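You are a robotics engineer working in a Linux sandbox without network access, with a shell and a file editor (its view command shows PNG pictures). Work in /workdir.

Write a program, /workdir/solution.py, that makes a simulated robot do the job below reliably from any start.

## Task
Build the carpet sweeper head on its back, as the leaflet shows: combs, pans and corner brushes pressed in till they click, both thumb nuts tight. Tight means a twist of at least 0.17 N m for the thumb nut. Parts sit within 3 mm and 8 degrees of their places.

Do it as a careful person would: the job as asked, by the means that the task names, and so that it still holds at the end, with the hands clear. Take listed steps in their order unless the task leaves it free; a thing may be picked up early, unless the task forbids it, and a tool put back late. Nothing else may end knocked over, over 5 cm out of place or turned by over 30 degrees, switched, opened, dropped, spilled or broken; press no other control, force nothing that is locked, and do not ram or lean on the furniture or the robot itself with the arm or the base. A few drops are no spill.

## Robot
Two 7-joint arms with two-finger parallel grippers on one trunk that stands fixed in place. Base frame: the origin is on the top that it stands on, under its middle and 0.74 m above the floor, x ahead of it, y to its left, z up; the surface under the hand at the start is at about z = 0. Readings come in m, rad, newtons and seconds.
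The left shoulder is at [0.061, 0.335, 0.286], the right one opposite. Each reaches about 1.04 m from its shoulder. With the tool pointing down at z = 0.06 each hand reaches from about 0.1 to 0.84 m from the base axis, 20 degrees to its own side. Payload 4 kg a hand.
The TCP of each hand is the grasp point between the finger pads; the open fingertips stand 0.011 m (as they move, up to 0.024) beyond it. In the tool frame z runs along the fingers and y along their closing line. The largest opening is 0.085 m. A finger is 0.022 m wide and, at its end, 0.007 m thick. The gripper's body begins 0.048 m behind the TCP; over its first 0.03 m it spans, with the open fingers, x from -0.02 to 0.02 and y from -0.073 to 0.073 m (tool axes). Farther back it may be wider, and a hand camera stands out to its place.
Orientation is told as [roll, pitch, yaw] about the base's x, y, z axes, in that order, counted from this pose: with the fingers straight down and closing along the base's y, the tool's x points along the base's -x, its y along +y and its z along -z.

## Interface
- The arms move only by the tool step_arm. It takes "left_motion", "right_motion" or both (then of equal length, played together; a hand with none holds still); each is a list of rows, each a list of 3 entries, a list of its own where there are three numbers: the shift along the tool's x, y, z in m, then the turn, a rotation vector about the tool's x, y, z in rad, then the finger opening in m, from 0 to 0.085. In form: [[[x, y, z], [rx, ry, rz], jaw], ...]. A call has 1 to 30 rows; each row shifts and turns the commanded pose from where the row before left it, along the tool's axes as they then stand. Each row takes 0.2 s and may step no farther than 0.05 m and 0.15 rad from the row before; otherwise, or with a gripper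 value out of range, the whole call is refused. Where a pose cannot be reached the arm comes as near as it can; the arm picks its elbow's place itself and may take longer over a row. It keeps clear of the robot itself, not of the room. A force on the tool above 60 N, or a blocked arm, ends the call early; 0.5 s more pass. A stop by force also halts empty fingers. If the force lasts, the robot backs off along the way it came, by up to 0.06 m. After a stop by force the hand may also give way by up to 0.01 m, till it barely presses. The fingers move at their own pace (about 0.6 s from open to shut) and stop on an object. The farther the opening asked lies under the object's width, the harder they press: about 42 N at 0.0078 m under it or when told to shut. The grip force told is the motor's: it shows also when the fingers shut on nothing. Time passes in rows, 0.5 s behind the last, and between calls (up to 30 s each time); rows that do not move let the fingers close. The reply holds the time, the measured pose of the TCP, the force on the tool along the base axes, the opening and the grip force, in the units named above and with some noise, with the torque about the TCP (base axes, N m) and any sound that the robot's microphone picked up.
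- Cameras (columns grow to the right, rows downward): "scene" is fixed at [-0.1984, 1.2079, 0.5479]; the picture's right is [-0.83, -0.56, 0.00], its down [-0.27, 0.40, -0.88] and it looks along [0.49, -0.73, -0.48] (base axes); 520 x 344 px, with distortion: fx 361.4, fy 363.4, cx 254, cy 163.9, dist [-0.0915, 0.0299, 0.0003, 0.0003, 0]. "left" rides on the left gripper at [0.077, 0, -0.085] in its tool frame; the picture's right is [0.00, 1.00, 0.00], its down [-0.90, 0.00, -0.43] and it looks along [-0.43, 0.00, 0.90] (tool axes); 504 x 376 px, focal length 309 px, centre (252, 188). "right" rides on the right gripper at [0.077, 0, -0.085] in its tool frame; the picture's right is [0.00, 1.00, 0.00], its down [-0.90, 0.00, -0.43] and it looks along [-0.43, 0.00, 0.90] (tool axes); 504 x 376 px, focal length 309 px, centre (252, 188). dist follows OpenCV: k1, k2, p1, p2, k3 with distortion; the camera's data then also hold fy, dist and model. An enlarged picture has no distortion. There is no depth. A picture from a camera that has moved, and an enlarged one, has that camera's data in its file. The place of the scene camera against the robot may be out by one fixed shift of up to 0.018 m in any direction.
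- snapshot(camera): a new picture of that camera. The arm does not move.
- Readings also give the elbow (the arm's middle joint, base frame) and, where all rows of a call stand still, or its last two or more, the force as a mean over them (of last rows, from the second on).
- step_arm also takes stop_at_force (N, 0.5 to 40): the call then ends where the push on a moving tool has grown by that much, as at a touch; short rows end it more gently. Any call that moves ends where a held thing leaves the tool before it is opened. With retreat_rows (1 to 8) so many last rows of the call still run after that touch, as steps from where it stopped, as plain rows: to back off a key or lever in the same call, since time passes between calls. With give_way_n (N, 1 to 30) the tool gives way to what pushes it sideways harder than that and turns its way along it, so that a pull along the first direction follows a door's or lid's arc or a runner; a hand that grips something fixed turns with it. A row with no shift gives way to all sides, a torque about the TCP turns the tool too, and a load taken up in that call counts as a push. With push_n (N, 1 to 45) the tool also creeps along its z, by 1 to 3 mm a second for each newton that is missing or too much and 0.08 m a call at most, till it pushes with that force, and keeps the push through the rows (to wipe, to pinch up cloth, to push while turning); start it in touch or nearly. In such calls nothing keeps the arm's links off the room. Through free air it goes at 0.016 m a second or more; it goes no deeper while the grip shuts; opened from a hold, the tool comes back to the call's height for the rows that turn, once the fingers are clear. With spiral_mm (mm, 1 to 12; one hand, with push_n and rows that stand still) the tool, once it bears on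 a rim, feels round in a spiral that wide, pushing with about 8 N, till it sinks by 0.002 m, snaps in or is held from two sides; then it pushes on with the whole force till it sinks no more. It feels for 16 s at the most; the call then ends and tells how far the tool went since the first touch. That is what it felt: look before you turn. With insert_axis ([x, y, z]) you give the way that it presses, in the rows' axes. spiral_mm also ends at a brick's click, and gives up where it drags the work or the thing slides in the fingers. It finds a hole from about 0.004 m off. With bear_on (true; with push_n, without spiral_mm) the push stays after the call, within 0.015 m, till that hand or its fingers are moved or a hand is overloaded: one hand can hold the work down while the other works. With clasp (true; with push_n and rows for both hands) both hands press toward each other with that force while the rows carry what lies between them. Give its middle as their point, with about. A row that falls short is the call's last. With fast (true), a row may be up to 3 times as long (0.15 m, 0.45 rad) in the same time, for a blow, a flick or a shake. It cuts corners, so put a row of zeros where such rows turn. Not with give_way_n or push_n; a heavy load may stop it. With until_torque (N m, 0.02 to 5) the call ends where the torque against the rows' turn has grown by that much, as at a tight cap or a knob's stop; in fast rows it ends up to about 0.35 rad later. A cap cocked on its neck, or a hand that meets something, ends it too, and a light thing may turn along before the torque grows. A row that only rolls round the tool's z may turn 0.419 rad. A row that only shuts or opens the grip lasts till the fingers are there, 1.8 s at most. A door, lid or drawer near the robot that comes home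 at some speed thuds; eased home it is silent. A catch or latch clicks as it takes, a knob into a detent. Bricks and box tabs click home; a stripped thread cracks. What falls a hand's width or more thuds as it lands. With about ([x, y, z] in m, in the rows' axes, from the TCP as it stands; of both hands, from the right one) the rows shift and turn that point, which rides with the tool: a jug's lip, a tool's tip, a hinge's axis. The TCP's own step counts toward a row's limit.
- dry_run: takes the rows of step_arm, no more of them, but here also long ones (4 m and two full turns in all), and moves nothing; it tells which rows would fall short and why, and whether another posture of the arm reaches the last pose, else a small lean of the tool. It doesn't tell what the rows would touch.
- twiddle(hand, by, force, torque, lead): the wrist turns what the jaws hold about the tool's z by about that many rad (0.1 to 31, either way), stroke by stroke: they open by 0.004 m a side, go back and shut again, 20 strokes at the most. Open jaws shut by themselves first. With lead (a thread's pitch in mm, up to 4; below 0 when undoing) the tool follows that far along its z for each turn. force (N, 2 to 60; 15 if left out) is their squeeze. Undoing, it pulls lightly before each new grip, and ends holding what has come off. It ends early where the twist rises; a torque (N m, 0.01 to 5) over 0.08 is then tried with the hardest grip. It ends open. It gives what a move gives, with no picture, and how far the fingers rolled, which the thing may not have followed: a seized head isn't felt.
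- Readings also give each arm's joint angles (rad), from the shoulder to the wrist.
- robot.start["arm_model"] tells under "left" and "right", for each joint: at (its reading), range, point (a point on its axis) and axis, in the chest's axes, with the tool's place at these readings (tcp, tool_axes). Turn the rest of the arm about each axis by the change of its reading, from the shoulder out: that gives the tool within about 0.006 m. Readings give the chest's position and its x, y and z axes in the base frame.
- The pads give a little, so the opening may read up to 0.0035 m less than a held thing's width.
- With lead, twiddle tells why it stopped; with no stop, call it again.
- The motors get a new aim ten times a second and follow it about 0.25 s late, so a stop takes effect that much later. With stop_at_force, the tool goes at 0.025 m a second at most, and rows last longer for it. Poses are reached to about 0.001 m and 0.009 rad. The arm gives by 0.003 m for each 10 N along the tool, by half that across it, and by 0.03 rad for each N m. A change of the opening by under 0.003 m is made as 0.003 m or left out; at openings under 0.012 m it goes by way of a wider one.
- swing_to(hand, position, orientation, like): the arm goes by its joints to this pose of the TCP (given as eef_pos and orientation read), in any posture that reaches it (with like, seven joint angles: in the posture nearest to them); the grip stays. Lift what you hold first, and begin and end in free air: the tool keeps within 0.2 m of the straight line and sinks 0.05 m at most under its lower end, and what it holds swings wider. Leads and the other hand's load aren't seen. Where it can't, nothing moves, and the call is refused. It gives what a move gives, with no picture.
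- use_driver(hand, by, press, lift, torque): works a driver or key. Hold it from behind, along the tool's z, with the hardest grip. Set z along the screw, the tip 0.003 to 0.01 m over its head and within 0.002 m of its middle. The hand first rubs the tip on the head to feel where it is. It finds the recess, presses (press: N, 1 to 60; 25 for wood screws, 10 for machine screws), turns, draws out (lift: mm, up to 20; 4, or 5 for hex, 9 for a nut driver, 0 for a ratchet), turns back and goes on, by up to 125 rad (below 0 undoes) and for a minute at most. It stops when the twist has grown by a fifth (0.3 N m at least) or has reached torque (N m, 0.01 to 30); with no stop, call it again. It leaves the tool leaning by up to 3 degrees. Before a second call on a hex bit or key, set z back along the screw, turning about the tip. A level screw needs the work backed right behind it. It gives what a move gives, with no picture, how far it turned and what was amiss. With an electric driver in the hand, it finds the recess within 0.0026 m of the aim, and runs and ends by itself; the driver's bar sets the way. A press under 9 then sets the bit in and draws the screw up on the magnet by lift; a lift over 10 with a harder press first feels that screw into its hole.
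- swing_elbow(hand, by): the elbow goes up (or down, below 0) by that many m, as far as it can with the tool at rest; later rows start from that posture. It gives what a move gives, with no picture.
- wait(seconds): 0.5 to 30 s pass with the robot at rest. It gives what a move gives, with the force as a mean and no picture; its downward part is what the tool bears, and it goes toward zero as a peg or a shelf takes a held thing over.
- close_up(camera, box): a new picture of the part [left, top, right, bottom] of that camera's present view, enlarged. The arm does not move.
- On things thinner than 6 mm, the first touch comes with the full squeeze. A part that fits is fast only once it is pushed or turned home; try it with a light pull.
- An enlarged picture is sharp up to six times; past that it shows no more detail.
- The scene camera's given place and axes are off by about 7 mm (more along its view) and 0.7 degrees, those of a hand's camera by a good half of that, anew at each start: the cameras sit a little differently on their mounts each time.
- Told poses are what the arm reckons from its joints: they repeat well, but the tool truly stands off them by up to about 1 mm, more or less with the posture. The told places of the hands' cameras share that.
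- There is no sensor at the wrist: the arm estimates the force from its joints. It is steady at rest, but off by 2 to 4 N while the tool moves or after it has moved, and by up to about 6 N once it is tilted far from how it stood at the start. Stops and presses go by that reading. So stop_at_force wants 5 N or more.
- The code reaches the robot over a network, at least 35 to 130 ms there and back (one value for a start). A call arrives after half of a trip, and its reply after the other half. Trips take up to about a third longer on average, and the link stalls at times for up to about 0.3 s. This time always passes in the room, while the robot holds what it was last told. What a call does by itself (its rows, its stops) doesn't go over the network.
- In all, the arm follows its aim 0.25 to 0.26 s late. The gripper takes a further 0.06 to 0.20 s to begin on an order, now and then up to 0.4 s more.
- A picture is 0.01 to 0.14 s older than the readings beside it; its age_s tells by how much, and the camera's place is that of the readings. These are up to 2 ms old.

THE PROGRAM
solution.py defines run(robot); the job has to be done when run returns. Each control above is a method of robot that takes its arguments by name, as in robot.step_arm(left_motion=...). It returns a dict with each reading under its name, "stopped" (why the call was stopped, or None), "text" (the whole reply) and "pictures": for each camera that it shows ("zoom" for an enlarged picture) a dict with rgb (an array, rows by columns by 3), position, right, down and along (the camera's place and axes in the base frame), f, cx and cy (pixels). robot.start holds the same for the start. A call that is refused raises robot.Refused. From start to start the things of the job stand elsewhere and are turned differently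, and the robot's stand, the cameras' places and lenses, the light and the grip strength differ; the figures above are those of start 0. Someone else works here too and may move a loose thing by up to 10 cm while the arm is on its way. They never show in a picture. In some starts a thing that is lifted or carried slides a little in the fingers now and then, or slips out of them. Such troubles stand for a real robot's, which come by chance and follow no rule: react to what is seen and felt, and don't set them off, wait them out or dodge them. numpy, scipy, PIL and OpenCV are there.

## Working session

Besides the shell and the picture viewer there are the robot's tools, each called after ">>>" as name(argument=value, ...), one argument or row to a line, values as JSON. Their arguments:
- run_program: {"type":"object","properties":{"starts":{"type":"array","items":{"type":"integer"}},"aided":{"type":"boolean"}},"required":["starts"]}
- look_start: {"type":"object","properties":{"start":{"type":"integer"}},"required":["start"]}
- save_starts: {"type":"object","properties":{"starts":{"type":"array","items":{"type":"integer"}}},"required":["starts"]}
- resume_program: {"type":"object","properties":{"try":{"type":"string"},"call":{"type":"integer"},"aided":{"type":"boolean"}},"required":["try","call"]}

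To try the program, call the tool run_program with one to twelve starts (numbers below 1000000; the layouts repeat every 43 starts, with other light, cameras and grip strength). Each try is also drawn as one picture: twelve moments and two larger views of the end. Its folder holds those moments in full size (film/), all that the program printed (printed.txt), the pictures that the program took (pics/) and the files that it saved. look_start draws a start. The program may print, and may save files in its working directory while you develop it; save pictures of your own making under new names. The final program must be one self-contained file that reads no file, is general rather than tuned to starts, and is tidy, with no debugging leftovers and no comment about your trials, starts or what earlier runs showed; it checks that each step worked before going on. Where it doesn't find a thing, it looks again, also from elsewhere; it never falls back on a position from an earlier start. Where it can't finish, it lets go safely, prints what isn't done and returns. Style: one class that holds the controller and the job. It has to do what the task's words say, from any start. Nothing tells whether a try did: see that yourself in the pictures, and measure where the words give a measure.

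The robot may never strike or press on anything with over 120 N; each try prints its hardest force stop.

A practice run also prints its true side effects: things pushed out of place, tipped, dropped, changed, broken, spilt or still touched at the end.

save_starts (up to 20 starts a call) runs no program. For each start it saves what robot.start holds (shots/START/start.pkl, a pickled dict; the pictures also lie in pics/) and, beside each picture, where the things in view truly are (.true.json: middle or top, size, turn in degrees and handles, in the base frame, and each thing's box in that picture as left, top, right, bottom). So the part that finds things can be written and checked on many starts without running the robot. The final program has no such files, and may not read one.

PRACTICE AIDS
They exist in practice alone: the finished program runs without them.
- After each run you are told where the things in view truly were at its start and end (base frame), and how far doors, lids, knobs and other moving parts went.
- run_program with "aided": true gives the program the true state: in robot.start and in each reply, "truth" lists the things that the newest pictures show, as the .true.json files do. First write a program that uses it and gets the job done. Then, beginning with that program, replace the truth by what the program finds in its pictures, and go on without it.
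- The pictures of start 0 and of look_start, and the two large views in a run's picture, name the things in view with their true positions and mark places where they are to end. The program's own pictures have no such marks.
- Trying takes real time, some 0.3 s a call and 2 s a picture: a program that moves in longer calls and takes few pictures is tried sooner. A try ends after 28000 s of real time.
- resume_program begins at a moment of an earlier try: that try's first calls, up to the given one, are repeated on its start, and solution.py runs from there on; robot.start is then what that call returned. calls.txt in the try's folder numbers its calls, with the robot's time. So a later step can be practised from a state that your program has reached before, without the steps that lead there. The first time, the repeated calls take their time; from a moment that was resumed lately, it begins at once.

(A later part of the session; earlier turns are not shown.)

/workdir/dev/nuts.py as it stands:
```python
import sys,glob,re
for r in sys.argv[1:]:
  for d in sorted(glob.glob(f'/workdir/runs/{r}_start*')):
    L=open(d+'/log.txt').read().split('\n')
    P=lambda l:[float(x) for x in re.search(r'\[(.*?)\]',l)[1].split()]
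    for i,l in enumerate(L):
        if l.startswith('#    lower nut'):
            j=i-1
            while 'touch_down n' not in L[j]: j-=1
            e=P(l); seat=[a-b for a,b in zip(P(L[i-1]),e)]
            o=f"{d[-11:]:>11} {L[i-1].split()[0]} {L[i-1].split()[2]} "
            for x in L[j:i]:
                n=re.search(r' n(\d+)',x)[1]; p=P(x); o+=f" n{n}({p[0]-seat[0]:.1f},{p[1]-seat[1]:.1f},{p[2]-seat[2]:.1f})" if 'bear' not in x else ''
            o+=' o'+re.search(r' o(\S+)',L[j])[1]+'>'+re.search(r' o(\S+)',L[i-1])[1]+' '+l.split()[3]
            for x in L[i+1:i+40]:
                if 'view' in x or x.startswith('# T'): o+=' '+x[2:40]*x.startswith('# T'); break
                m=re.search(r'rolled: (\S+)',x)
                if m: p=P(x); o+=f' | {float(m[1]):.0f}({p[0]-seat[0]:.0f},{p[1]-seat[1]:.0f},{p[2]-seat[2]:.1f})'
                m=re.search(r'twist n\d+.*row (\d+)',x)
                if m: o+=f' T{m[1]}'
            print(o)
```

```bash
cd /workdir; cat src/4_finding.py; cat dev/hook.py dev/resume.py dev/ed.py dev/x_log.py
```

```text
# ---------------------------------------------------------------- finding things

COLOURS = {"housing": "red", "rack": "wood", "cradle": "wood", "comb": "yellow", "pan": "blue", "wheel": "grey",
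           "roller": "bristly", "guard": "dark", "nut": "yellow", "brush": "tufted"}
TILTS = {"comb": (0, 1.728), "brush": (0, PI / 2, PI), "nut": (0, PI / 2)}
ALIKE = {"comb": ("nut",), "nut": ("comb",), "wheel": ("guard", "brush"), "guard": ("wheel", "roller")}
ON_TABLE = (0.004, 0.004, 0.0005, 0.003, 0.003, 0.03)
PROPPED = (0.002, 0.002, 0.002, 0.05, 0.05, 0.05)


def new_thing(kind, frame, base=None, seat=None, lost=False, propped=False):
    """A thing on the table, on a base, or propped anyhow. It has a seat once built in, and knows where it was missed."""
    return Record(kind=kind, frame=frame, base=base, seat=seat, lost=lost, propped=propped, mistaken=[])


def resting(kind, tilt=0.0):
    """The pose of a thing that rests on the table at the origin, tipped about its x."""
    points = apply(spin(x=tilt), SKINS[kind])
    low, high = points.min(0), points.max(0)
    return shift(0, -(low[1] + high[1]) / 2, -low[2]) @ spin(x=tilt)


def levelled(kind, frame):
    """The resting pose nearest to that pose."""
    rest = max((resting(kind, s * tilt) for tilt in TILTS.get(kind, [0]) for s in BOTH), key=lambda rest: rest[2, :3] @ frame[2, :3])
    return upright(frame @ inv(rest)) @ rest


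def laid_flat(kind, frame):
    """The resting pose that a part at that pose, or at one that looks the same, is nearest to."""
    return min((levelled(kind, same) for same in frame @ SYMMETRIES[kind]), key=lambda flat: apart(kind, flat, frame))


def apart(kind, a, b):
    """How far a part at one pose stands out from itself at another."""
    return distance(BULKS[kind], apply(inv(a) @ b, SKINS[kind][::7])).max()


def contents(kind, frame):
    """Kind and pose of the parts that a full holder bears."""
    if kind == "rack":
        return [("wheel", frame @ shift(x * MM, 0, 0.030)) for x in RACK_SLOTS]
    return [("roller", frame @ shift(0, s * 0.036, 0.028)) for s in BOTH if kind == "cradle"]


def placed(trials, points):
    """The points, turned and shifted on the table by each trial (x, y, yaw)."""
    flat = (points[:, 0] + 1j * points[:, 1]) * np.exp(1j * trials[:, 2:]) + trials[:, :1] + 1j * trials[:, 1:2]
    return np.stack([flat.real, flat.imag, np.broadcast_to(points[:, 2], flat.shape)], -1)


def coverage(views, colour, points):
    """For each set of points, the share of their sightings that show the colour."""
    total = count = 0
    for view in views:
        values = sample(colour_mask(view, colour), project(view, points), outside=np.nan)
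        total, count = total + np.nansum(values, -1), count + np.isfinite(values).sum(-1)
    return total / np.maximum(count, 0.8 * points.shape[-2])


def best_places(views, colour, inside, outside, trials, spread, turns=(0,)):
    """Near the best trial, turned each way, the place where the inside points show the colour and the outside ones don't."""
    def score(some):
        return coverage(views, colour, placed(some, inside)) - 0.7 * coverage(views, colour, placed(some, outside))

    for start in trials[score(trials).argmax()] + np.outer(turns, (0, 0, 1)):
        change, best = search(lambda some, _: score(start + some), np.array(spread), count=200)
        x, y, yaw = start + change
        yield pose((x, y, 0), (0, 0, yaw)), best


@lru_cache(maxsize=None)
def probes(kind, tilt):
    """Points within a resting thing, and points on the table around it."""
    rest, shape = resting(kind, tilt), SHAPES[kind]
    reach = shape.radius + 0.02
    ground = np.random.default_rng(0).uniform((-reach, -reach, 0), (reach, reach, 0), (4000, 3))
    outline = apply(rest, SKINS[kind])[:, :2]
    away = cKDTree(outline).query(ground[:, :2])[0]
    return apply(rest, shape.filling), ground[(away > 0.004) & (away < 0.011)][:60]


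def shown_share(view, points):
    """The share of the points that lie in the picture and not behind the fingers."""
    return np.isfinite(sample(colour_mask(view, "red"), project(view, points)[None], outside=np.nan)).mean()


def sightings(kind, views, tilts, others, near=None, within=0.0):
    """Things of a kind that rest on the table beside the others, the likeliest first.

    With near, only those within that distance of this pose.
    """
    shape, colour, random, found = SHAPES[kind], COLOURS[kind], np.random.default_rng(2), []
    size = np.sort(shape.high - shape.low)
    for view in views:
        mask = cv2.morphologyEx(np.uint8(colour_mask(view, colour) == 1), cv2.MORPH_CLOSE,
                                patch(view, 0.018 if kind == "rack" else 0.004))
        count, labels, stats, _ = cv2.connectedComponentsWithStats(mask)
        areas = stats[:, cv2.CC_STAT_AREA] * (view.camera[2, 3] / view.f) ** 2 / (size[1] * size[2])
        for label in np.flatnonzero((areas > 0.08) & (areas < 12) & (np.arange(count) > 0)):
            pixels = random.permutation(np.argwhere(labels == label)[:, ::-1])[:500]
            spots = on_level(view, pixels, size[0] / 2)
            spots = spots[~covered(view, spots, bulks(others), grow=0.002)]
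            if near is not None:
                spots = spots[norm(spots[:, :2] - near[:2, 3], axis=1) < within + shape.radius]
            for _ in range(3):
                spots = spots[~covered(view, spots, bulks(found), grow=0.006)]
                if areas[label] * len(spots) < (0.2 if areas[label] > 0.5 else 0.06) * len(pixels):
                    break
                thing = max((fit for tilt in tilts for fit in fit_blob(kind, views, tilt, spots, random)),
                            key=lambda fit: fit.quality, default=None)
                if thing is None or thing.quality < 0.3:
                    break
                found.append(thing)
    found = [thing for thing in found if near is None or gap(thing.frame, near) < within]
    found = [thing for thing in found if stands_free(thing, views, others)]
    found.sort(key=lambda thing: -thing.quality)
    return [a for k, a in enumerate(found) if not any(overlap(a, b) for b in found[:k])]


def stands_free(thing, views, others):
    """Whether a sighting is more than a piece of some other thing."""
    points = apply(thing.frame, SHAPES[thing.kind].filling)
    return not any(overlap(thing, other, -0.002) for other in others) and any(
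        shown_share(view, points) > 0.3 and covered(view, points, bulks(others)).mean() < 0.5 for view in views)


def overlap(a, b, grow=0.004):
    points = apply(inv(b.frame) @ a.frame, SHAPES[a.kind].filling)
    return np.mean(distance(BULKS[b.kind], points) < grow) > 0.15


def bulks(things):
    return [(BULKS[thing.kind], thing.frame) for thing in things]


def fit_blob(kind, views, tilt, spots, random):
    """Lay a resting thing over the spots of a coloured blob, in each way that gives about the same outline."""
    shape, colour = SHAPES[kind], COLOURS[kind]
    shares = [shown_share(view, spots) for view in views]
    views = [views[k] for k in np.argsort(shares)[::-1][:3] if shares[k] > 0]
    trials = np.c_[spots[random.integers(len(spots), size=700), :2], random.uniform(-PI, PI, 700)]
    turns = (0, PI / 2) if kind == "housing" else (0, PI) if 0 < tilt < PI else (0,)
    for place, score in best_places(views, colour, *probes(kind, tilt), trials, (0.15 * shape.radius,) * 2 + (0.12,), turns):
        if score > 0.35:
            frame = place @ resting(kind, tilt)
            shown = [shown_share(view, apply(frame, shape.filling)) for view in views]
            fits = [measure(kind, frame, view, 2.5, [(SHAPES[part], at) for part, at in contents(kind, frame)])
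                    for view, share in zip(views, shown) if share >= 0.9 * max(shown)]
            frame, quality = max(fits, key=lambda fit: np.nan_to_num(fit[1]))
            yield Record(kind=kind, frame=frame, quality=np.nan_to_num(quality) * likeness(kind, frame, views))


def measure(kind, frame, view, doubt, blockers):
    """Fit a resting thing, first to its colour's outline and then to its edges; gives pose and share of edges."""
    spread = np.multiply(ON_TABLE, (doubt, doubt, 1, 1, 1, doubt))
    frame, outline = align(BULKS[kind], frame, [view], spread, None, blockers, COLOURS[kind])
    frame, edges = fit_edges(kind, frame, [view], np.multiply(ON_TABLE, 0.5), blockers)
    return frame, edges if np.isnan(outline) or kind in ("wheel", "roller") else (outline + edges) / 2


def fit_edges(kind, frame, views, spread, blockers, about=None):
    """Fit a thing to its edges; a brush to the outline of its green body or, where its tufts hide that, to theirs."""
    if kind != "brush":
        return align(SHAPES[kind], frame, views, spread, about, blockers)
    eyes = apply(inv(frame), [view.camera[:3, 3] for view in views])
    oblique = [view for view, eye in zip(views, eyes) if eye[2] < 0.96 * norm(eye)]
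    if oblique:
        return align(SHAPES[kind], frame, oblique, spread, about, blockers, "greenness")
    return align(BULKS[kind], frame, views, spread, about, blockers, "tufted")


def likeness(kind, frame, views):
    """How well the colours within a thing's outline bear it out, from 0 to 1."""
    filling = apply(frame, SHAPES[kind].filling)[None]
    share = coverage(views, COLOURS[kind], filling)[0]
    if kind == "brush":
        share *= min(1, 0.6 + 4 * max(coverage([view], "green", filling)[0] for view in views))
        share *= min(1, 1.3 - coverage(views, "dark", filling)[0])
    return share


def evidence(kind, view, things):
    """What a picture shows of that kind's colour beside the known things, in blobs, and how far these things are."""
    alike = [thing for thing in things if thing.kind not in SHAPES or thing.kind in (kind, *ALIKE.get(kind, ()))]
    known = solidified(np.isfinite(depth_map(view, bulks(alike), 0.002)), disc(view, 0.02), disc(view, 0))
    mask = np.where(known, np.nan, colour_mask(view, COLOURS[kind]))
    count, labels = cv2.connectedComponents(solidified(mask == 1, disc(view, 0.004), disc(view, 0)))
    size = np.sort(SHAPES[kind].high - SHAPES[kind].low)
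    blobs = [np.argwhere(labels == label)[:, ::-1] for label in range(1, count)]
    blobs = [blob for blob in blobs if len(blob) * (view.camera[2, 3] / view.f) ** 2 > 0.1 * size[0] * size[2]]
    return Record(view=view, mask=mask, blobs=blobs, depth=np.minimum(depth_map(view, bulks(things), -0.001), 9),
                  outside=cv2.distanceTransform(np.uint8(mask == 0), cv2.DIST_L2, 3))


def blob_near(seen, point, reach):
    """The pixels of those blobs whose middles lie about within reach of a point."""
    eye = seen.view.camera[:3, 3]
    away = np.array([norm(blob.mean(0) - project(seen.view, point)) * norm(point - eye) / seen.view.f for blob in seen.blobs])
    return np.vstack([np.zeros((0, 2))] + [blob for blob, far in zip(seen.blobs, away) if far < reach])


def misfit(kind, frames, seen, blob, tolerance):
    """For each pose, how much of the part would show where its colour doesn't, plus how much of the blob is left over."""
    view, cloud = seen.view, SHAPES[kind].filling
    points = cloud @ frames[:, :3, :3].transpose(0, 2, 1) + frames[:, None, :3, 3]
    pixels, depth = project(view, points).astype(np.float32), (points - view.camera[:3, 3]) @ view.camera[:3, 2]
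    scale = depth.mean(1, keepdims=True) / view.f / tolerance
    astray = sample(seen.outside, pixels, outside=0) * (depth < sample(seen.depth, pixels)) * scale
    some = blob[::1 + len(blob) // 50].astype(np.float32)
    spare = np.sqrt(np.maximum(((pixels ** 2).sum(2)[..., None] - 2 * pixels @ some.T).min(1) + (some ** 2).sum(1), 0)) * scale
    return (2 * (astray / (1 + astray)).mean(1) + (spare / (3 + spare)).sum(1) / max(1, len(some))
            + np.maximum(0.001 - points[..., 2].min(1), 0) / (10 * tolerance))


def outlined(kind, sights, starts, rounds):
    """From these poses, narrow down on the one at which a part best covers the blobs; sights are (evidence, blob) pairs."""
    random, shape = np.random.default_rng(4), SHAPES[kind]
    middle, frames = shift(*shape.filling.mean(0)), starts
    extent = norm(np.cross(np.eye(3)[:, None], shape.filling - middle[:3, 3]), axis=2).max(1)
    for step in 0.0008 * 1.45 ** np.arange(rounds)[::-1]:
        costs = sum(misfit(kind, frames, *sight, 2 * step) for sight in sights)
        frames = frames[np.argsort(costs)[:3 + int(2500 * step)]]
        noise = np.tile(np.eye(4), (400, 1, 1))
        noise[:, :3, :3] = Rotation.from_rotvec(random.normal(size=(400, 3)) * step / extent).as_matrix()
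        noise[:, :3, 3] = random.normal(size=(400, 3)) * 0.6 * step
        frames = np.r_[frames, random.choice(frames, 400) @ middle @ noise @ inv(middle)]
    return frames[0]


def first_guesses(kind, point):
    """Poses of a part around a point, half of them nearly level."""
    random, shape = np.random.default_rng(5), SHAPES[kind]
    angles = random.uniform(-PI, PI, (2000, 3))
    angles[:1000, :2] = np.round(angles[:1000, :2] * (2 / PI, 0.3)) * PI / 2
    frames = np.tile(np.eye(4), (len(angles), 1, 1))
    frames[:, :3, :3] = Rotation.from_euler("xyz", angles).as_matrix()
    frames[:, :3, 3] = point + random.normal(size=angles.shape) * (0.2 * shape.radius, 0.2 * shape.radius, 0.015)
    return frames @ shift(*-shape.filling.mean(0))


def agreement(kind, frame, sights):
    """How well a part at that pose and the blobs cover each other, from 0 to 1."""
    shares, shape = [], SHAPES[kind]
    for seen, blob in sights:
        view, points = seen.view, apply(frame, shape.filling)
        pixels, eye = project(view, points)[None], view.camera[:3, 3]
        shown = (points - eye) @ view.camera[:3, 2] < sample(seen.depth, pixels)[0]
        inside = sample(seen.mask.astype(np.float32), pixels, outside=np.nan)[0, shown]
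        ends = apply(inv(frame), eye + rays(view, blob[::1 + len(blob) // 200]))
        explained = crosses(BULKS[kind], ends, apply(inv(frame), eye), 0.0015)
        shares.append((np.nansum(inside) / max(15, np.isfinite(inside).sum(), 0.7 * len(inside)), explained.sum() / max(1, len(ends))))
    return np.mean(shares, axis=0).prod()


def strays(kind, view, things):
    """Places where a picture may show a part of that kind that is none of the things, each with its likelihood."""
    seen = evidence(kind, view, things)
    for blob in sorted(seen.blobs, key=len, reverse=True)[:8]:
        point = on_level(view, blob, 0.025).mean(0)
        sights = [(seen, blob_near(seen, point, 0.1 if kind == "roller" else 0.002))]
        frame = outlined(kind, sights, first_guesses(kind, point)[::2], 6)
        edges = fit_edges(kind, frame, [view], np.multiply(PROPPED, 2), bulks(things))[1]
        yield Record(frame=pose(point), quality=(np.nan_to_num(edges) + agreement(kind, frame, sights)) / 2)


def identify(kind, views, point, things, niches):
    """The pose of a part near a point, from close pictures: lying on the table, in one of the niches, or propped."""
    def refined(frame, propped):
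        spread = np.multiply(PROPPED, 1.5) if propped else ON_TABLE
        frame = fit_edges(kind, frame, views, spread, bulks(things))[0]
        option = new_thing(kind, frame if propped else levelled(kind, frame), propped=propped)
        edges = [fit_edges(kind, option.frame, [view], np.divide(spread, 4), bulks(things))[1] for view in views]
        sunk = np.mean(clearance(apply(option.frame, SKINS[kind]), things) < -0.001)
        option.quality = (np.mean(np.nan_to_num(edges)) + agreement(kind, option.frame, sights)) / 2 - 2 * sunk
        option.rank = option.quality + 0.02 * option.frame[2, 2] - 0.06 * propped + right_way_up(kind, option.frame, views)
        return option

    shape, middle, options = SHAPES[kind], shift(*SHAPES[kind].filling.mean(0)), []
    sights = [(seen, blob_near(seen, point, shape.radius + 0.012)) for seen in (evidence(kind, view, things) for view in views)]
    rough = outlined(kind, sights, first_guesses(kind, point), 9)
    for turn in VARIANTS[kind]:
        frame = outlined(kind, sights, (rough @ middle @ turn @ inv(middle))[None], 1 if kind == "wheel" else 5)
        options.append(refined(max(frame @ FLIPS[kind], key=lambda flipped: flipped[2, 2]), True))
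        options.append(refined(laid_flat(kind, options[-1].frame), False))
    options += [refined(niche.frame, True) for niche in niches if gap(niche.frame @ middle, rough @ middle) < 0.02]
    best = max(options, key=lambda option: option.rank)
    found = min((niche for niche in niches if niche.base and apart(kind, niche.frame, best.frame) < 0.0022),
                key=lambda niche: apart(kind, niche.frame, best.frame), default=best)
    found.quality = best.quality
    return found


def right_way_up(kind, frame, views):
    """A bonus for a brush whose body lies where the green is; it shows mostly green only from below."""
    if kind != "brush":
        return 0
    filling = SHAPES[kind].filling
    body, tufts = (coverage(views, "green", apply(frame, filling[side * (filling[:, 2] - 0.01) > 0])[None])[0] for side in BOTH)
    return 0.3 * (body - tufts + frame[2, 2] * (0.65 - (body + tufts) / 2))


def find_leaflet(views, housing):
    """The leaflet stands behind the housing; its nine red drawings give its place."""
    def face(across, up):
        return np.array([(-0.097 + 0.55 * u, a, 0.835 * u) for a in across for u in up])

    drawings = face([y + d for y in (-0.135, 0, 0.135) for d in (-0.025, 0, 0.025)],
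                    [u + d for u in (0.047, 0.122, 0.214) for d in (-0.008, 0.008)])
    margins = np.r_[face((-0.205, -0.069, 0.069, 0.205), np.linspace(0.01, 0.26, 8)),
                    face(np.linspace(-0.2, 0.2, 9), (0.003, 0.085, 0.17, 0.27))]
    trials = np.random.default_rng(3).uniform(-1, 1, (3000, 3)) * (0.15, 0.15, 0.5) + (*housing[:2, 3], 0) + (0.31, 0, 0)
    return next(best_places(views, "inked", drawings, margins, trials, (0.02, 0.02, 0.08)))[0]




# ================= dev hook
import sys as _sys, pickle as _pk, time as _tm, traceback as _tb, io as _io
_log = open('log.txt', 'w'); _out = _sys.stdout; _print = print; _N = [0, 0]; _B = [None]
np.set_printoptions(precision=2, suppress=True, linewidth=220)
def _l(*a): _print(*a, file=_log, flush=True)
def print(*a, **k): _l('#', *a)
def _who():
    f = _sys._getframe(2); n = []
    while f and f.f_code.co_name not in ('run', '_run'): n.append(f.f_code.co_name); f = f.f_back
    return '/'.join([x for x in n[::-1] if x not in ('call', 'move', 'go', 'ask', 'persist', 'fill_a_seat', 'fetch', 'deliver', 'look', 'look_from', 'fit_edges', 'measure', '<genexpr>')][-3:])
class _Robot:
    def __init__(s, r): s._r = r; s.start = r.start; s.Refused = r.Refused
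    def __getattr__(s, name):
        def f(**k):
            t0 = _tm.time(); r = getattr(s._r, name)(**k); _N[0] += 1
            if 'time' in r and 'left_eef_pos' in r:
                h = k.get('hand') or ('left' if 'left_motion' in k else 'right')
                extra = [x for x in r['text'].split('\n') if not x.startswith(('left', 'right', 'chest', 'time', 'truth')) and x]
                known = ('eef_pos', 'orientation', 'ft_force', 'mean force', 'torque', 'opening', 'grip_force', 'joint angles', 'elbow', "z of")
                extra += [x for x in r['text'].split('\n') if x.startswith(('left', 'right')) and not x.split(':')[0].endswith(known)]
                _l(f"c{_N[0]} t{r['time']:.0f} {h[0]} {_who()} n{len(k.get(h + '_motion', []))}", np.round(np.array(r[h + '_eef_pos']) * 1e3, 1), 'F', r.get(h + '_mean force', r[h + '_ft_force']),
                   f"o{r[h + '_opening'] * 1e3:.1f} g{r[h + '_grip_force']:.0f}", ' | '.join(extra)[:330])
            elif name == 'dry_run' and 'fall short' in r['text']: _l(f'c{_N[0]} dry', _who(), r['text'][:260])
            s.truth = r.get('truth')
            return r
        return f
def _state(b):
    S = [s for step in LEAFLET for s in step]; T = b.things + [x for x in b.held.values() if x]; ix = lambda L, x: None if x is None else [i for i, y in enumerate(L) if y is x][0]
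    if b.housing is None or not any(t is b.housing for t in T): return None
    return dict(T=[dict(vars(t), base=ix(T, t.base), seat=ix(S, t.seat), goal=ix(S, getattr(t, 'goal', None))) for t in T], n=len(b.things), held={h: ix(T, x) for h, x in b.held.items()},
                jaw=dict(b.jaw), mount=dict(b.mount), home=b.home, housing=ix(T, b.housing))
_lower = SweeperBuilder.lower
def _lw(b, hand, seated, sweep):
    r = _lower(b, hand, seated, sweep); print('   lower', b.held[hand].kind, r, np.round((b.tool(hand) - seated)[:3, 3] * 1e3, 1)); return r
SweeperBuilder.lower = _lw
_mv = make_view
def make_view(picture, *a):
    v = _mv(picture, *a); v.rgb = picture['rgb']; _N[1] += 1; v.id = _N[1]; v.fits = []; b = _B[0]; _flush()
    v.meta = dict(who=_who(), call=_N[0], args=a, f=picture['f'], cx=picture['cx'], cy=picture['cy'], truth=getattr(b.robot, 'truth', None),
                  things=[(t.kind, t.frame.copy()) for t in b.things], held={h: x and dict(kind=x.kind, tool_part=x.tool_part, width=x.width) for h, x in b.held.items()},
                  state=_state(b))
    _B[1:] = [v]; _l(f'c{_N[0]} view {v.id}', v.meta['who']); return v
def _flush():
    for v in _B[1:]:
        cv2.imwrite(f'v{v.id:03}.png', v.rgb[:, :, ::-1]); _pk.dump((v.meta, v.fits), open(f'v{v.id:03}.pkl', 'wb'))
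_al = align
def align(shape, frame, views, spread, about=None, blockers=(), mask=None):
    f, q = _al(shape, frame, views, spread, about, blockers, mask); w = _who(); view = views[0]
    if not any(x in w for x in ('fit_blob', 'sightings', 'refined', 'strays')):
        kind = ([k for k, s in SHAPES.items() if s is shape] + ['?'])[0]; A = pose(frame[:3, 3]) if about is None else about; d = inv(A) @ f @ inv(frame) @ A
        _l(f"   fit {kind}{'' if mask is None or kind == 'brush' else ' mask'} q{q:.2f}", np.round(d[:3, 3] * 1e3, 1), np.round(np.degrees(turn_of(d)), 1))
        if (mask is None or kind == 'brush') and kind != '?': view.fits.append((kind, f, q, edge_model(shape, f, view, f, [view.hand, *blockers], False)[0].astype(np.float32)))
    return f, q
def run(robot):
    b = _B[0] = SweeperBuilder(_Robot(robot)); t0 = _tm.time()
    try:
        if '_dev' in globals(): _dev(b)
        else: b.run()
    except Exception: _l(_tb.format_exc()); _print(_tb.format_exc()[-400:])
    _flush(); _l('END', round(_tm.time() - t0), 'cpu', round(_tm.process_time()))
    _print(''.join([x for x in open('log.txt') if x.startswith('#') and not x.startswith('#   ')][-6:])[-420:], 'real', round(_tm.time() - t0))
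"""resume.py RUN VIEW [script.py] : build solution.py that restores the builder's state of that view and runs _exp(b) (or goes on with the job)."""
import sys,pickle,base64,subprocess,glob,cv2
sys.path.insert(0,'/workdir/dev'); from lib import rundir
d=rundir(sys.argv[1]); i=int(sys.argv[2]); L=lambda k:pickle.load(open(f'{d}/v{k:03}.pkl','rb'))[0]
m=L(i); st=m['state']; st['overview']=[]
for k in range(1,9):
    o=L(k); st['overview'].append((cv2.imencode('.jpg',cv2.imread(f'{d}/v{k:03}.png')[:,:,::-1],[1,90])[1].tobytes(),(o['args'][0],st['mount']['left' if k<5 else 'right'],o['args'][2]),o['f'],o['cx'],o['cy']))
open('/tmp/_res.py','w').write(f"import base64\n_S=_pk.loads(base64.b64decode({base64.b64encode(pickle.dumps(st))!r}))\n"+open('/workdir/dev/restore.py').read()+(open(sys.argv[3]).read() if len(sys.argv)>3 else ''))
subprocess.run(['python3','/workdir/dev/build.py','/tmp/_res.py']); print('try',d,'call',m['call'])
def sub(f,*pairs):
    import glob
    f=glob.glob(f'/workdir/src/{f}_*.py')[0] if isinstance(f,int) else f
    s=open(f).read()
    for a,b in zip(pairs[::2],pairs[1::2]):
        if isinstance(a,tuple):
            i=s.index(a[0]); j=s.index(a[1],i) if a[1] else len(s); s=s[:i]+b+s[j:]
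        else:
            assert a in s,a; s=s.replace(a,b)
    open(f,'w').write(s)
# dev: log the searches against the truth (aided run)
_NAME={'comb':'brush comb','pan':'dust pan','guard':'wheel guard','nut':'thumb nut','brush':'corner brush','wheel':'sweeper wheel','roller':'brush roller','housing':'sweeper housing','rack':'rack','cradle':'cradle'}
_TR=[]
_look=SweeperBuilder.look
def _lk(b,hand):
    v=_look(b,hand); _TR.append(b.robot.truth or []); return v
SweeperBuilder.look=_lk
def _mid(t): return apply(t.frame,(BULKS[t.kind].low+BULKS[t.kind].high)/2)
def _true(b,thing,since):
    known=[_mid(t) for t in b.placed(thing) if t.kind==thing.kind]
    c=[t for L in _TR[since:] for t in L if t['name']==_NAME[thing.kind] and all(norm(np.array(t['centre'])-k)>.012 for k in known)]
    return min(c,key=lambda t:norm(np.array(t['centre'])-_mid(thing)),default=None)
_ex=SweeperBuilder.examine
def _exa(b,kind,point):
    o=_ex(b,kind,point); print('   EXAM',kind,'views',_N[1]-2,np.round(point*1e3),'->',np.round(_mid(o)*1e3),f'q{o.quality:.2f}'); return o
SweeperBuilder.examine=_exa
_fa=SweeperBuilder.find_again
def _find(b,thing):
    n=len(_TR); v0=_N[1]+1; ok=False
    try: _fa(b,thing); ok=True
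    finally:
        t=_true(b,thing,n)
        print('FOUND' if ok else 'NOTFOUND',thing.kind,f'v{v0}-{_N[1]}','prop' if thing.propped else thing.base.kind if thing.base else 'table','zrow',np.round(thing.frame[2,:3],2),
              t and (np.round((_mid(thing)-t['centre'])*1e3).tolist(),t['centre'][2],t.get('tilt')))
SweeperBuilder.find_again=_find
```

```bash
cd /workdir; grep -n -A75 "lower nut" runs/024_start4/log.txt | cut -c1-260 | head -110; python3 dev/nuts.py 024 019 | cut -c1-220
```

```text
655:#    lower nut True [-0.3  0.5  5.9]
656-c448 t679 r insert/tighten/set_jaw n2 [259.9 135.8  84. ] F [-0.31, 2.47, 2.41] o30.4 g0 
657-c449 t680 r insert/tighten n2 [259.9 135.9  84.1] F [0.03, 2.16, 2.2] o30.4 g0 
658-c450 t742 r insert/tighten n0 [259.2 136.   83.3] F [-0.72, 2.97, 0.66] o37.2 g0 fingers rolled: 8.029 | strokes: 5
659-c451 t743 r insert/tighten/set_jaw n2 [259.2 136.   83.3] F [-0.71, 3.09, 0.43] o30.0 g0 
660-c452 t744 r insert/tighten n2 [259.2 136.   83.3] F [-0.69, 3.1, 0.43] o30.0 g0 
661-c453 t805 r insert/tighten n0 [258.  135.8  81.5] F [-0.77, 1.08, 0.24] o34.8 g0 fingers rolled: 9.774 | strokes: 5
662-c454 t806 r insert/tighten/set_jaw n2 [258.  135.8  81.5] F [-0.55, 0.78, 0.21] o30.0 g0 
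663-c455 t807 r insert/tighten n2 [258.  135.8  81.5] F [-0.57, 0.79, 0.18] o30.0 g0 
664-c456 t880 r insert/tighten n0 [258.1 135.7  79.7] F [-0.83, 1.91, 0.44] o35.2 g0 fingers rolled: 8.971 | strokes: 6
665-c457 t881 r insert/tighten/set_jaw n2 [258.1 135.7  79.7] F [-0.92, 1.8, 0.4] o30.4 g0 
666-c458 t882 r insert/tighten n2 [258.1 135.6  79.6] F [-1.8, 2.3, 0.6] o30.4 g0 
667-c459 t930 r insert/tighten n0 [257.4 137.6  78.3] F [-0.46, 1.26, -0.2] o37.2 g0 fingers rolled: 7.33 | strokes: 5 | stopped: the twist at the wrist rose to the torque asked for
668-c460 t932 r insert/tighten/settle n2 [257.4 137.5  80.5] F [1.3, 2.4, 0.3] o30.4 g0 
669-c461 t933 r twist/shut/set_jaw n2 [257.4 137.5  80.4] F [1.34, 2.36, 0.42] o24.9 g63 
670-c462 t934 r tighten/twist/bear n4 [257.4 137.5  80.4] F [0.61, 0.04, 7.71] o24.9 g62 
671-c463 t940 r insert/tighten/twist n29 [257.  137.6  79.6] F [0.0, -0.5, 1.5] o23.2 g62 stopped in row 17 (right hand): the torque grew by the amount asked; the commanded pose is now the measured one
672-c464 t941 r tighten/twist/bear n4 [257.  137.6  79.6] F [0.27, 0.69, 0.74] o23.2 g63 
673-c465 t942 r tighten/release/set_jaw n2 [257.  137.6  79.5] F [0.08, 0.82, 0.34] o30.0 g0 
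674-c466 t944 r tighten/release/back_off n5 [255.6 138.3 124.2] F [0.3, 2.0, 0.1] o30.0 g0 
675-c467 t945 r tighten/confirm/back_off n3 [254.4 138.6 184.4] F [-0.3, 1.4, 0.4] o85.1 g0 
676-c468 view 82 tighten/confirm/_lk
677-   fit housing mask q0.94 [-1.2  4.4  1.9] [ 0.3  0.1 -1.2]
678-   fit housing q0.66 [ 0.3 -1.2 -0.5] [ 0.  -0.  -0.1]
679-   fit housing mask q0.94 [-1.2  4.4  1.9] [ 0.3  0.1 -1.2]
680-   fit housing q0.65 [ 0.3 -1.2 -0.5] [ 0.  -0.  -0.1]
681-   fit nut q0.91 [-0.1 -0.   0.8] [ 0. -0.  0.]
682-c470 t953 r take/travel n30 [498.5 -86.1 141.3] F [-0.9, 2.1, -0.4] o85.1 g0 
683-c471 t954 r take/travel n1 [498.4 -85.8 141.7] F [-0.35, 2.12, 0.28] o85.1 g0 
684-c472 view 83 take/_lk
685-   fit nut mask q0.55 [-2.   1.6 -0.6] [0. 0. 0.]
686-   fit nut q0.79 [ 1.6 -0.8 -0.2] [ 0.  0. -0.]
687-   fit nut mask q0.55 [-2.   1.6 -0.6] [0. 0. 0.]
688-   fit nut q0.79 [ 1.6 -0.8 -0.2] [ 0.  0. -0.]
689-c474 t956 r take/stand_off n5 [497.5 -84.9  66.5] F [0.64, 1.73, 0.5] o29.6 g0 
690-c475 view 84 take/_lk
691-   fit nut mask q0.46 [-1.3  0.5 -1.7] [ 0. -0.  0.]
692-   fit nut q0.95 [ 0.6 -0.2 -0.1] [-0.  0.  0.]
693-   fit nut mask q0.48 [-1.3  0.5 -1.7] [ 0. -0.  0.]
694-   fit nut q0.95 [ 0.6 -0.2 -0.1] [-0.  0.  0.]
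695-c476 t959 r take/grip/feel n9 [497.3 -85.2  25.7] F [-0.9, 1.9, 0.1] o29.6 g0 
696-c477 t960 r take/grip/settle n2 [496.6 -84.1  26.9] F [-1.1, 1.7, 0.3] o29.6 g0 
697-c478 t961 r take/grip/settle n2 [497.2 -85.1  26.9] F [-0.3, 2.1, 1.0] o29.6 g0 
698-c479 t962 r grip/shut/set_jaw n2 [497.2 -85.   27.1] F [0.0, 1.28, 1.37] o24.9 g62 
699-c480 view 85 take/grip/_lk
700-   fit nut q0.98 [ 0.3 -0.   0.1] [-0.   0.1  0. ]
701-c481 t964 r  n4 [496.8 -85.   56.2] F [0.4, 0.9, -0.2] o24.9 g63 
702-c483 t971 r insert/take_aim/travel n30 [404.7 132.9 179.8] F [-0.8, 0.9, 0.5] o24.9 g63 
703-c484 t977 r insert/take_aim/travel n25 [221.2 297.9 180.5] F [0.8, 2.7, 0.8] o24.9 g63 
704-c485 view 86 insert/take_aim/_lk
705-   fit ? q0.73 [ 0.3 -0.  -0.6] [0.  0.2 0. ]
706-   fit housing mask q0.59 [ 1.1  0.2 -1. ] [ 0.2  0.1 -0.1]
707-   fit housing q0.77 [-1.3 -0.9  0.3] [-0.  -0.  -0.1]
708-   fit housing mask q0.59 [ 1.1  0.2 -1. ] [ 0.2  0.1 -0. ]
709-   fit housing q0.77 [-1.3 -0.9  0.3] [-0.  -0.  -0.1]
710-c486 t980 r insert/take_aim n7 [263.6 337.4  90.4] F [-1.3, 0.3, 0.6] o24.9 g63 
711-c487 view 87 insert/take_aim/_lk
712-   fit ? q0.80 [ 0.2  0.  -0.1] [-0.  -0.7 -0. ]
713-   fit housing q0.84 [-1.4 -0.9  0.2] [ 0.1  0.  -0.5]
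714-c489 t982 r _lw/lower/settle n2 [262.1 338.   91.2] F [-0.2, 2.4, 1.1] o24.9 g63 
715-c490 t982 r _lw/lower/settle n2 [262.7 337.3  90.7] F [0.2, 3.4, -0.2] o24.9 g63 
716-c491 t984 r _lw/lower/touch_down n3 [262.7 337.4  90.8] F [0.21, 3.4, -0.34] o24.9 g62 
717-c492 t986 r lower/touch_down/feel n9 [262.5 337.4  85.1] F [-0.8, 3.2, 0.2] o24.9 g63 stopped in row 7 (right hand): the force on the tool changed by as much as was asked; the commanded pose now lies on the row's line, as far along as the tool got
718-c493 t987 r lower/touch_down/bear n4 [262.6 337.4  85.1] F [-1.06, 2.81, 2.8] o24.9 g63 
719-c494 t993 r _lw/lower/start_thread n24 [261.1 336.8  84.5] F [0.44, 1.32, 4.38] o24.9 g63 
720:#    lower nut True [-1.8 -0.4  5.6]
721-c495 t994 r insert/tighten/set_jaw n2 [261.1 336.8  84.3] F [0.78, 1.79, 1.1] o30.4 g0 
722-c496 t995 r insert/tighten n2 [261.2 336.8  84.5] F [0.73, 1.68, 0.86] o30.4 g0 
723-c497 t1057 r insert/tighten n0 [262.5 337.5  82.2] F [-0.91, 2.11, 0.36] o37.2 g0 fingers rolled: 14.486 | strokes: 6
724-c498 t1059 r insert/tighten/set_jaw n2 [262.5 337.5  82.2] F [0.06, 2.09, 0.91] o30.0 g0 
725-c499 t1060 r insert/tighten n2 [262.5 337.5  82.2] F [0.06, 2.09, 0.89] o30.0 g0 
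726-c500 t1121 r insert/tighten n0 [262.6 337.1  80.5] F [0.87, 0.97, -0.21] o36.9 g0 fingers rolled: 12.566 | strokes: 5
727-c501 t1122 r insert/tighten/set_jaw n2 [262.6 337.2  80.4] F [0.81, 0.96, -0.26] o30.0 g0 
728-c502 t1123 r insert/tighten n2 [262.6 337.1  80.5] F [0.82, 0.96, -0.27] o30.0 g0 
729-c503 t1173 r insert/tighten n0 [261.6 335.5  78.1] F [-0.33, 1.76, -0.24] o34.8 g0 fingers rolled: 6.51 | strokes: 5 | stopped: the twist at the wrist rose to the torque asked for
730-c504 t1175 r insert/tighten/settle n2 [261.3 335.7  80.3] F [1.1, 1.5, 1.5] o30.0 g0 
731-c505 t1176 r insert/tighten/settle n2 [261.3 335.7  80.2] F [1.1, 1.6, 1.6] o30.0 g0 
732-c506 t1177 r insert/tighten/settle n2 [261.2 335.7  80.2] F [0.9, 1.5, 1.6] o30.0 g0 
733-c507 t1178 r insert/tighten/settle n2 [263.  335.1  81.5] F [1.1, 1.7, 0.7] o30.0 g0 
734-c508 t1179 r insert/tighten/settle n2 [261.2 335.5  80.5] F [0.6, 2.6, 1.1] o30.0 g0 
735-c509 t1180 r insert/tighten/settle n2 [261.2 335.6  80.6] F [0.6, 2.7, 1.0] o30.0 g0 
736-c510 t1181 r twist/shut/set_jaw n2 [261.2 335.6  80.7] F [0.6, 2.64, 1.11] o23.2 g63 
737-c511 t1183 r tighten/twist/bear n4 [261.2 335.6  80.6] F [-0.09, 0.79, 6.49] o23.2 g62 
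738-c512 t1186 r insert/tighten/twist n29 [261.1 335.7  80.5] F [0.9, 1.7, -0.9] o23.2 g63 stopped in row 8 (right hand): the torque grew by the amount asked; the commanded pose is now the measured one
739-c513 t1187 r tighten/twist/bear n4 [261.1 335.6  80.5] F [0.21, 1.27, 1.12] o23.2 g62 
740-c514 t1189 r tighten/release/set_jaw n2 [261.4 335.8  79.5] F [0.67, 1.39, -0.35] o30.0 g0 
741-c515 t1190 r tighten/release/back_off n5 [261.5 336.2 124.3] F [0.2, 1.8, 0.8] o30.0 g0 
742-c516 t1191 r tighten/confirm/back_off n3 [261.5 331.8 184.6] F [0.6, 1.6, -0.6] o85.1 g0 
743-c517 view 88 tighten/confirm/_lk
744-   fit housing mask q0.75 [ 1.6 -1.6  1.3] [-0.1  0.2  1.1]
745-   fit housing q0.92 [-0.7 -0.2 -0.4] [ 0.  -0.1 -0.3]
746-   fit housing mask q0.76 [ 1.6 -1.6  1.3] [-0.1  0.2  1.1]
747-   fit housing q0.92 [-0.7 -0.2 -0.4] [ 0.  -0.1 -0.3]
748-   fit nut q0.87 [-0.   0.   1.3] [-0.  -0.3 -0. ]
749-c519 t1201 r take/park/travel n30 [ 498.9 -482.7  405.1] F [-0.8, 2.1, 0.0] o85.1 g0 
750-c520 t1204 r take/park/travel n14 [ 185.9 -705.1  424.1] F [0.9, 3.3, -1.0] o85.1 g0 
751-c522 t1211 l take/travel n30 [370.2 -36.1 224.7] F [2.7, 2.6, 0.1] o85.1 g0 
752-c523 t1212 l take/travel n3 [370.3 -35.5 141.6] F [3.0, 0.5, 1.2] o85.1 g0 
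753-c524 view 89 take/_lk
754-   fit ? mask q1.00 [ 0.4 -1.  -1. ] [ 0.1 -0.  -0. ]
755-   fit brush q0.83 [0.  0.4 0. ] [0. 0. 0.]
756-   fit ? mask q1.00 [ 0.4 -1.  -1. ] [ 0.1 -0.   0. ]
757-   fit brush q0.82 [0.  0.4 0. ] [0. 0. 0.]
758-c526 t1214 l take/stand_off n5 [371.7 -37.5  66.4] F [2.15, 1.26, 1.03] o33.6 g0 
759-c527 view 90 take/_lk
760-   fit ? mask q0.48 [-0.1 -0.9 -0.8] [ 0.1 -0.1  0. ]
761-   fit brush q0.94 [-0.1  1.   0.1] [0. 0. 0.]
762-   fit ? mask q0.49 [-0.2 -0.8 -0.8] [ 0.1 -0.1 -0. ]
763-   fit brush q0.93 [-0.1  0.9  0.1] [0. 0. 0.]
764-c528 t1216 l take/grip/settle n2 [371.5 -36.6  66.5] F [2.3, 0.3, 0.1] o33.6 g0 
024_start12 c502 r  n3(-0.1,0.2,12.0) n9(-0.1,0.1,5.4) n22(-2.6,0.0,5.2) o24.9>24.9 True | 12(-4,0,3.8) | 16(-5,1,2.6) | 6(-6,0,1.5) T7 
024_start12 c543 r  n3(-0.1,0.2,11.9) n9(-0.2,-0.4,6.0) n24(-0.3,-0.2,5.6) o23.2>23.2 True | 15(-1,-2,3.2) | 13(-2,-1,2.1) | 7(-2,-1,1.3) T8 
024_start14 c437 r  n3(0.1,-0.2,12.4) n9(0.4,-0.3,6.2) n20(-1.7,1.1,5.6) o25.0>24.2 True | 13(-1,1,2.6) | 12(-1,1,-1.0) | 9(-2,2,0.1) T8 
024_start14 c484 r  n3(-0.2,0.2,12.4) n9(0.4,0.1,5.1) n22(0.1,-0.4,4.5) o25.0>23.0 True | 16(2,0,2.7) | 12(5,1,1.1) | 6(6,1,-0.7) T5 
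024_start15 c459 l  n3(0.4,-0.4,12.4) n9(-0.2,-0.1,6.0) n22(-0.4,1.4,5.4) o23.0>23.0 True | 13(-1,2,2.9) | 12(-1,2,1.2) | 9(-1,3,-0.2) T9 
024_start15 c502 l  n3(-0.1,-0.4,12.4) n9(0.4,0.0,5.4) n24(-1.4,2.2,5.2) o23.0>23.0 True | 13(1,3,4.9) | 13(3,4,5.2) | 5(3,5,4.7) | 3(3,6,2.9) T16 
024_start16 c459 r  n3(-0.0,0.5,12.1) n9(0.8,0.8,6.0) n24(-1.6,0.5,5.4) o23.2>23.2 True | 15(-1,1,2.5) | 13(-1,-1,1.7) | 7(0,-1,0.4) T17 
024_start16 c508 l  n3(-0.3,0.0,11.9) n9(0.2,-0.5,6.1) n20(0.9,0.1,5.9) o23.9>23.2 True | 0(1,0,5.8) Trouble: the fingers did not shut on t
024_start16 c567 l  n3(0.1,0.1,11.7) n9(-0.3,-0.8,-1.2) o24.4>24.4 False 
024_start16 c583 l  n3(0.2,-0.1,11.7) n9(0.5,-0.6,7.1) n20(1.4,2.5,-1.5) o24.4>24.4 True | 16(1,2,1.3) | 16(1,3,1.9) | 16(-0,3,2.0) | 16(-1,5,4.9) | 0(-0,5,5.8) Trouble: the fingers did not shut on t
024_start17 c543 r  n3(0.3,0.0,12.4) n9(0.2,0.0,5.9) n24(-0.7,-0.4,5.5) o23.9>23.1 True | 11(-3,6,6.0) | 0(-1,8,12.5) Trouble: the right hand was stopped on
024_start17 c694 l  n3(0.0,-0.1,11.6) n9(-0.1,0.2,6.2) n24(-1.4,2.1,6.0) o23.1>23.1 True | 10(-0,2,3.6) | 12(0,3,2.1) | 12(0,4,0.5) T19 
024_start18 c484 r  n3(-0.0,0.2,11.6) n9(-0.0,0.5,6.4) n22(-0.6,0.1,5.8) o24.8>24.5 True | 12(0,1,4.7) | 13(-3,-1,3.1) | 10(-2,-1,1.1) T8 
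024_start18 c532 l  n3(0.1,0.1,11.8) n9(-0.1,0.0,6.4) n22(-1.5,1.6,5.9) o24.8>24.8 True | 10(-1,2,4.4) | 12(-0,4,2.3) | 12(0,6,-0.1) T24 
024_start19 c539 l  n3(-0.2,0.0,12.3) n9(0.1,0.0,5.6) n24(-0.5,2.4,5.1) o24.0>23.2 True | 16(-0,3,1.4) | 13(-0,2,0.3) | 6(-0,4,1.6) T25 
024_start19 c596 r  n3(0.0,-0.2,13.5) n10(0.1,-0.3,6.7) n20(-2.1,-0.7,6.1) o24.0>23.2 True | 8(-2,-1,4.5) | 8(-2,-3,3.5) | 7(-3,-5,2.9) | 10(-3,-6,1.2) | 2(-3,-6,3.0) T4 
024_start22 c571 l  n3(0.3,0.4,12.4) n9(0.0,-0.4,5.7) n24(0.0,1.0,5.1) o24.8>24.8 True | 16(-1,2,0.1) | 13(-2,2,0.1) | 6(-2,2,2.0) T14 
024_start22 c618 r  n3(0.3,0.3,11.9) n9(0.3,0.3,6.6) n22(-0.1,0.1,6.1) o24.8>24.5 True | 15(-1,-1,2.1) | 13(-1,-0,1.5) | 7(-1,-0,1.3) T3 
/024_start4 c447 r  n3(0.3,0.4,12.3) n9(0.2,0.3,6.3) n22(-0.3,0.5,5.9) o24.9>24.9 True | 8(-1,1,5.1) | 10(-2,0,3.3) | 9(-2,0,1.5) | 7(-3,2,0.1) T17 
/024_start4 c494 r  n3(-0.2,0.2,11.9) n9(-0.4,0.2,6.2) n24(-1.8,-0.4,5.6) o24.9>24.9 True | 14(-0,0,3.3) | 13(-0,-0,1.6) | 7(-1,-2,-0.8) T8 
/024_start5 c478 l  n3(-0.2,-0.4,12.3) n9(0.0,0.0,5.4) n20(0.3,1.4,4.9) o25.0>25.0 True | 16(-0,2,1.0) | 12(1,0,-1.4) | 6(0,1,-0.5) T18 
/024_start5 c536 r  n3(-0.2,0.0,12.0) n9(-0.3,0.2,6.3) n22(-2.7,0.1,5.8) o25.0>25.0 True | 15(-1,-0,4.4) | 13(-1,-1,2.0) | 7(-1,-1,0.8) T17 
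/024_start7 c507 l  n3(-0.2,0.4,12.0) n9(-0.1,0.5,5.5) n24(-2.4,2.2,4.8) o24.4>23.2 True | 13(-0,3,3.7) | 13(3,6,1.7) | 8(4,7,-2.4) T20 
/024_start7 c569 r  n3(0.5,0.2,12.0) n9(0.6,0.5,5.8) n20(0.9,0.8,5.3) o24.8>24.8 True | 12(1,0,3.2) | 13(1,-1,3.4) | 10(2,-2,2.7) T14 
/019_start0 c484 l  n3(0.2,0.3,11.9) n9(-0.4,0.1,5.4) n4(-0.4,-0.1,5.4) o24.8>24.8 True | 18(0,-0,2.3) | 16(-1,-0,-0.8) | 4(-0,0,-1.9) 
/019_start0 c555 l  n3(-0.1,-0.2,12.3) n9(0.1,0.0,6.0) n4(0.1,-0.2,5.9) o23.1>23.1 True | 18(1,2,4.4) | 16(0,1,2.3) | 4(0,1,1.0) 
019_start10 c444 l  n3(-0.2,-0.2,11.8) n9(-0.1,-0.3,5.8) n4(-0.2,-0.3,5.7) o24.4>24.4 True | 18(1,1,2.9) | 16(3,2,1.6) | 3(3,2,1.3) 
019_start10 c476 r  n3(0.0,0.0,12.2) n9(-0.3,0.0,5.4) n22(-0.4,0.5,4.9) o24.8>23.3 True | 15(-1,0,2.1) | 16(-0,1,0.9) | 2(0,1,0.8) 
019_start11 c486 l  n3(-0.2,0.3,12.5) n9(-0.2,-0.5,5.3) n4(-0.3,-0.4,5.2) o23.3>23.3 True | 18(1,1,3.1) | 16(2,1,0.4) | 3(2,1,-0.2) 
019_start11 c521 r  n3(0.1,-0.2,12.2) n9(0.2,-0.2,6.3) n22(-1.4,-0.2,5.9) o24.5>23.3 True | 15(-1,-2,4.0) | 16(-1,-2,2.0) | 4(-2,-2,1.2) 
019_start13 c514 l  n3(0.3,-0.2,12.0) n9(0.7,0.2,6.0) n5(0.6,-0.2,6.0) o25.0>25.0 True | 18(-0,-1,5.5) | 15(-1,-1,3.6) 
019_start13 c552 l  n3(0.1,-0.1,12.1) n9(0.4,-0.2,5.7) n4(0.1,-0.7,5.7) o23.0>23.0 True | 18(-3,2,3.9) | 13(-3,3,2.3) | 6(-5,4,2.4) 
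/019_start2 c454 l  n3(0.4,0.1,12.2) n9(0.2,-0.1,4.7) n4(-0.1,0.1,4.7) o23.2>23.2 True | 18(3,2,2.9) | 16(3,2,0.8) | 3(3,2,-0.2) 
/019_start2 c515 r  n3(-0.2,0.3,12.2) n9(0.0,0.0,5.6) n22(2.9,0.5,5.1) o23.2>23.2 True | 14(0,-0,2.4) | 16(-1,-0,-0.4) | 5(-2,-1,-1.1) 
019_start21 c517 r  n3(-0.1,0.5,11.8) n9(-0.4,-0.1,6.5) n24(-1.7,-0.2,5.5) o24.4>23.2 True | 15(-1,0,3.8) | 16(-3,-1,1.1) | 1(-2,-1,0.5) 
019_start21 c556 l  n3(-0.2,0.1,12.2) n9(0.3,0.2,6.1) n4(0.0,-0.1,6.0) o23.2>23.2 True | 18(1,2,2.1) | 13(2,4,-0.2) | 3(2,4,-1.4) 
```

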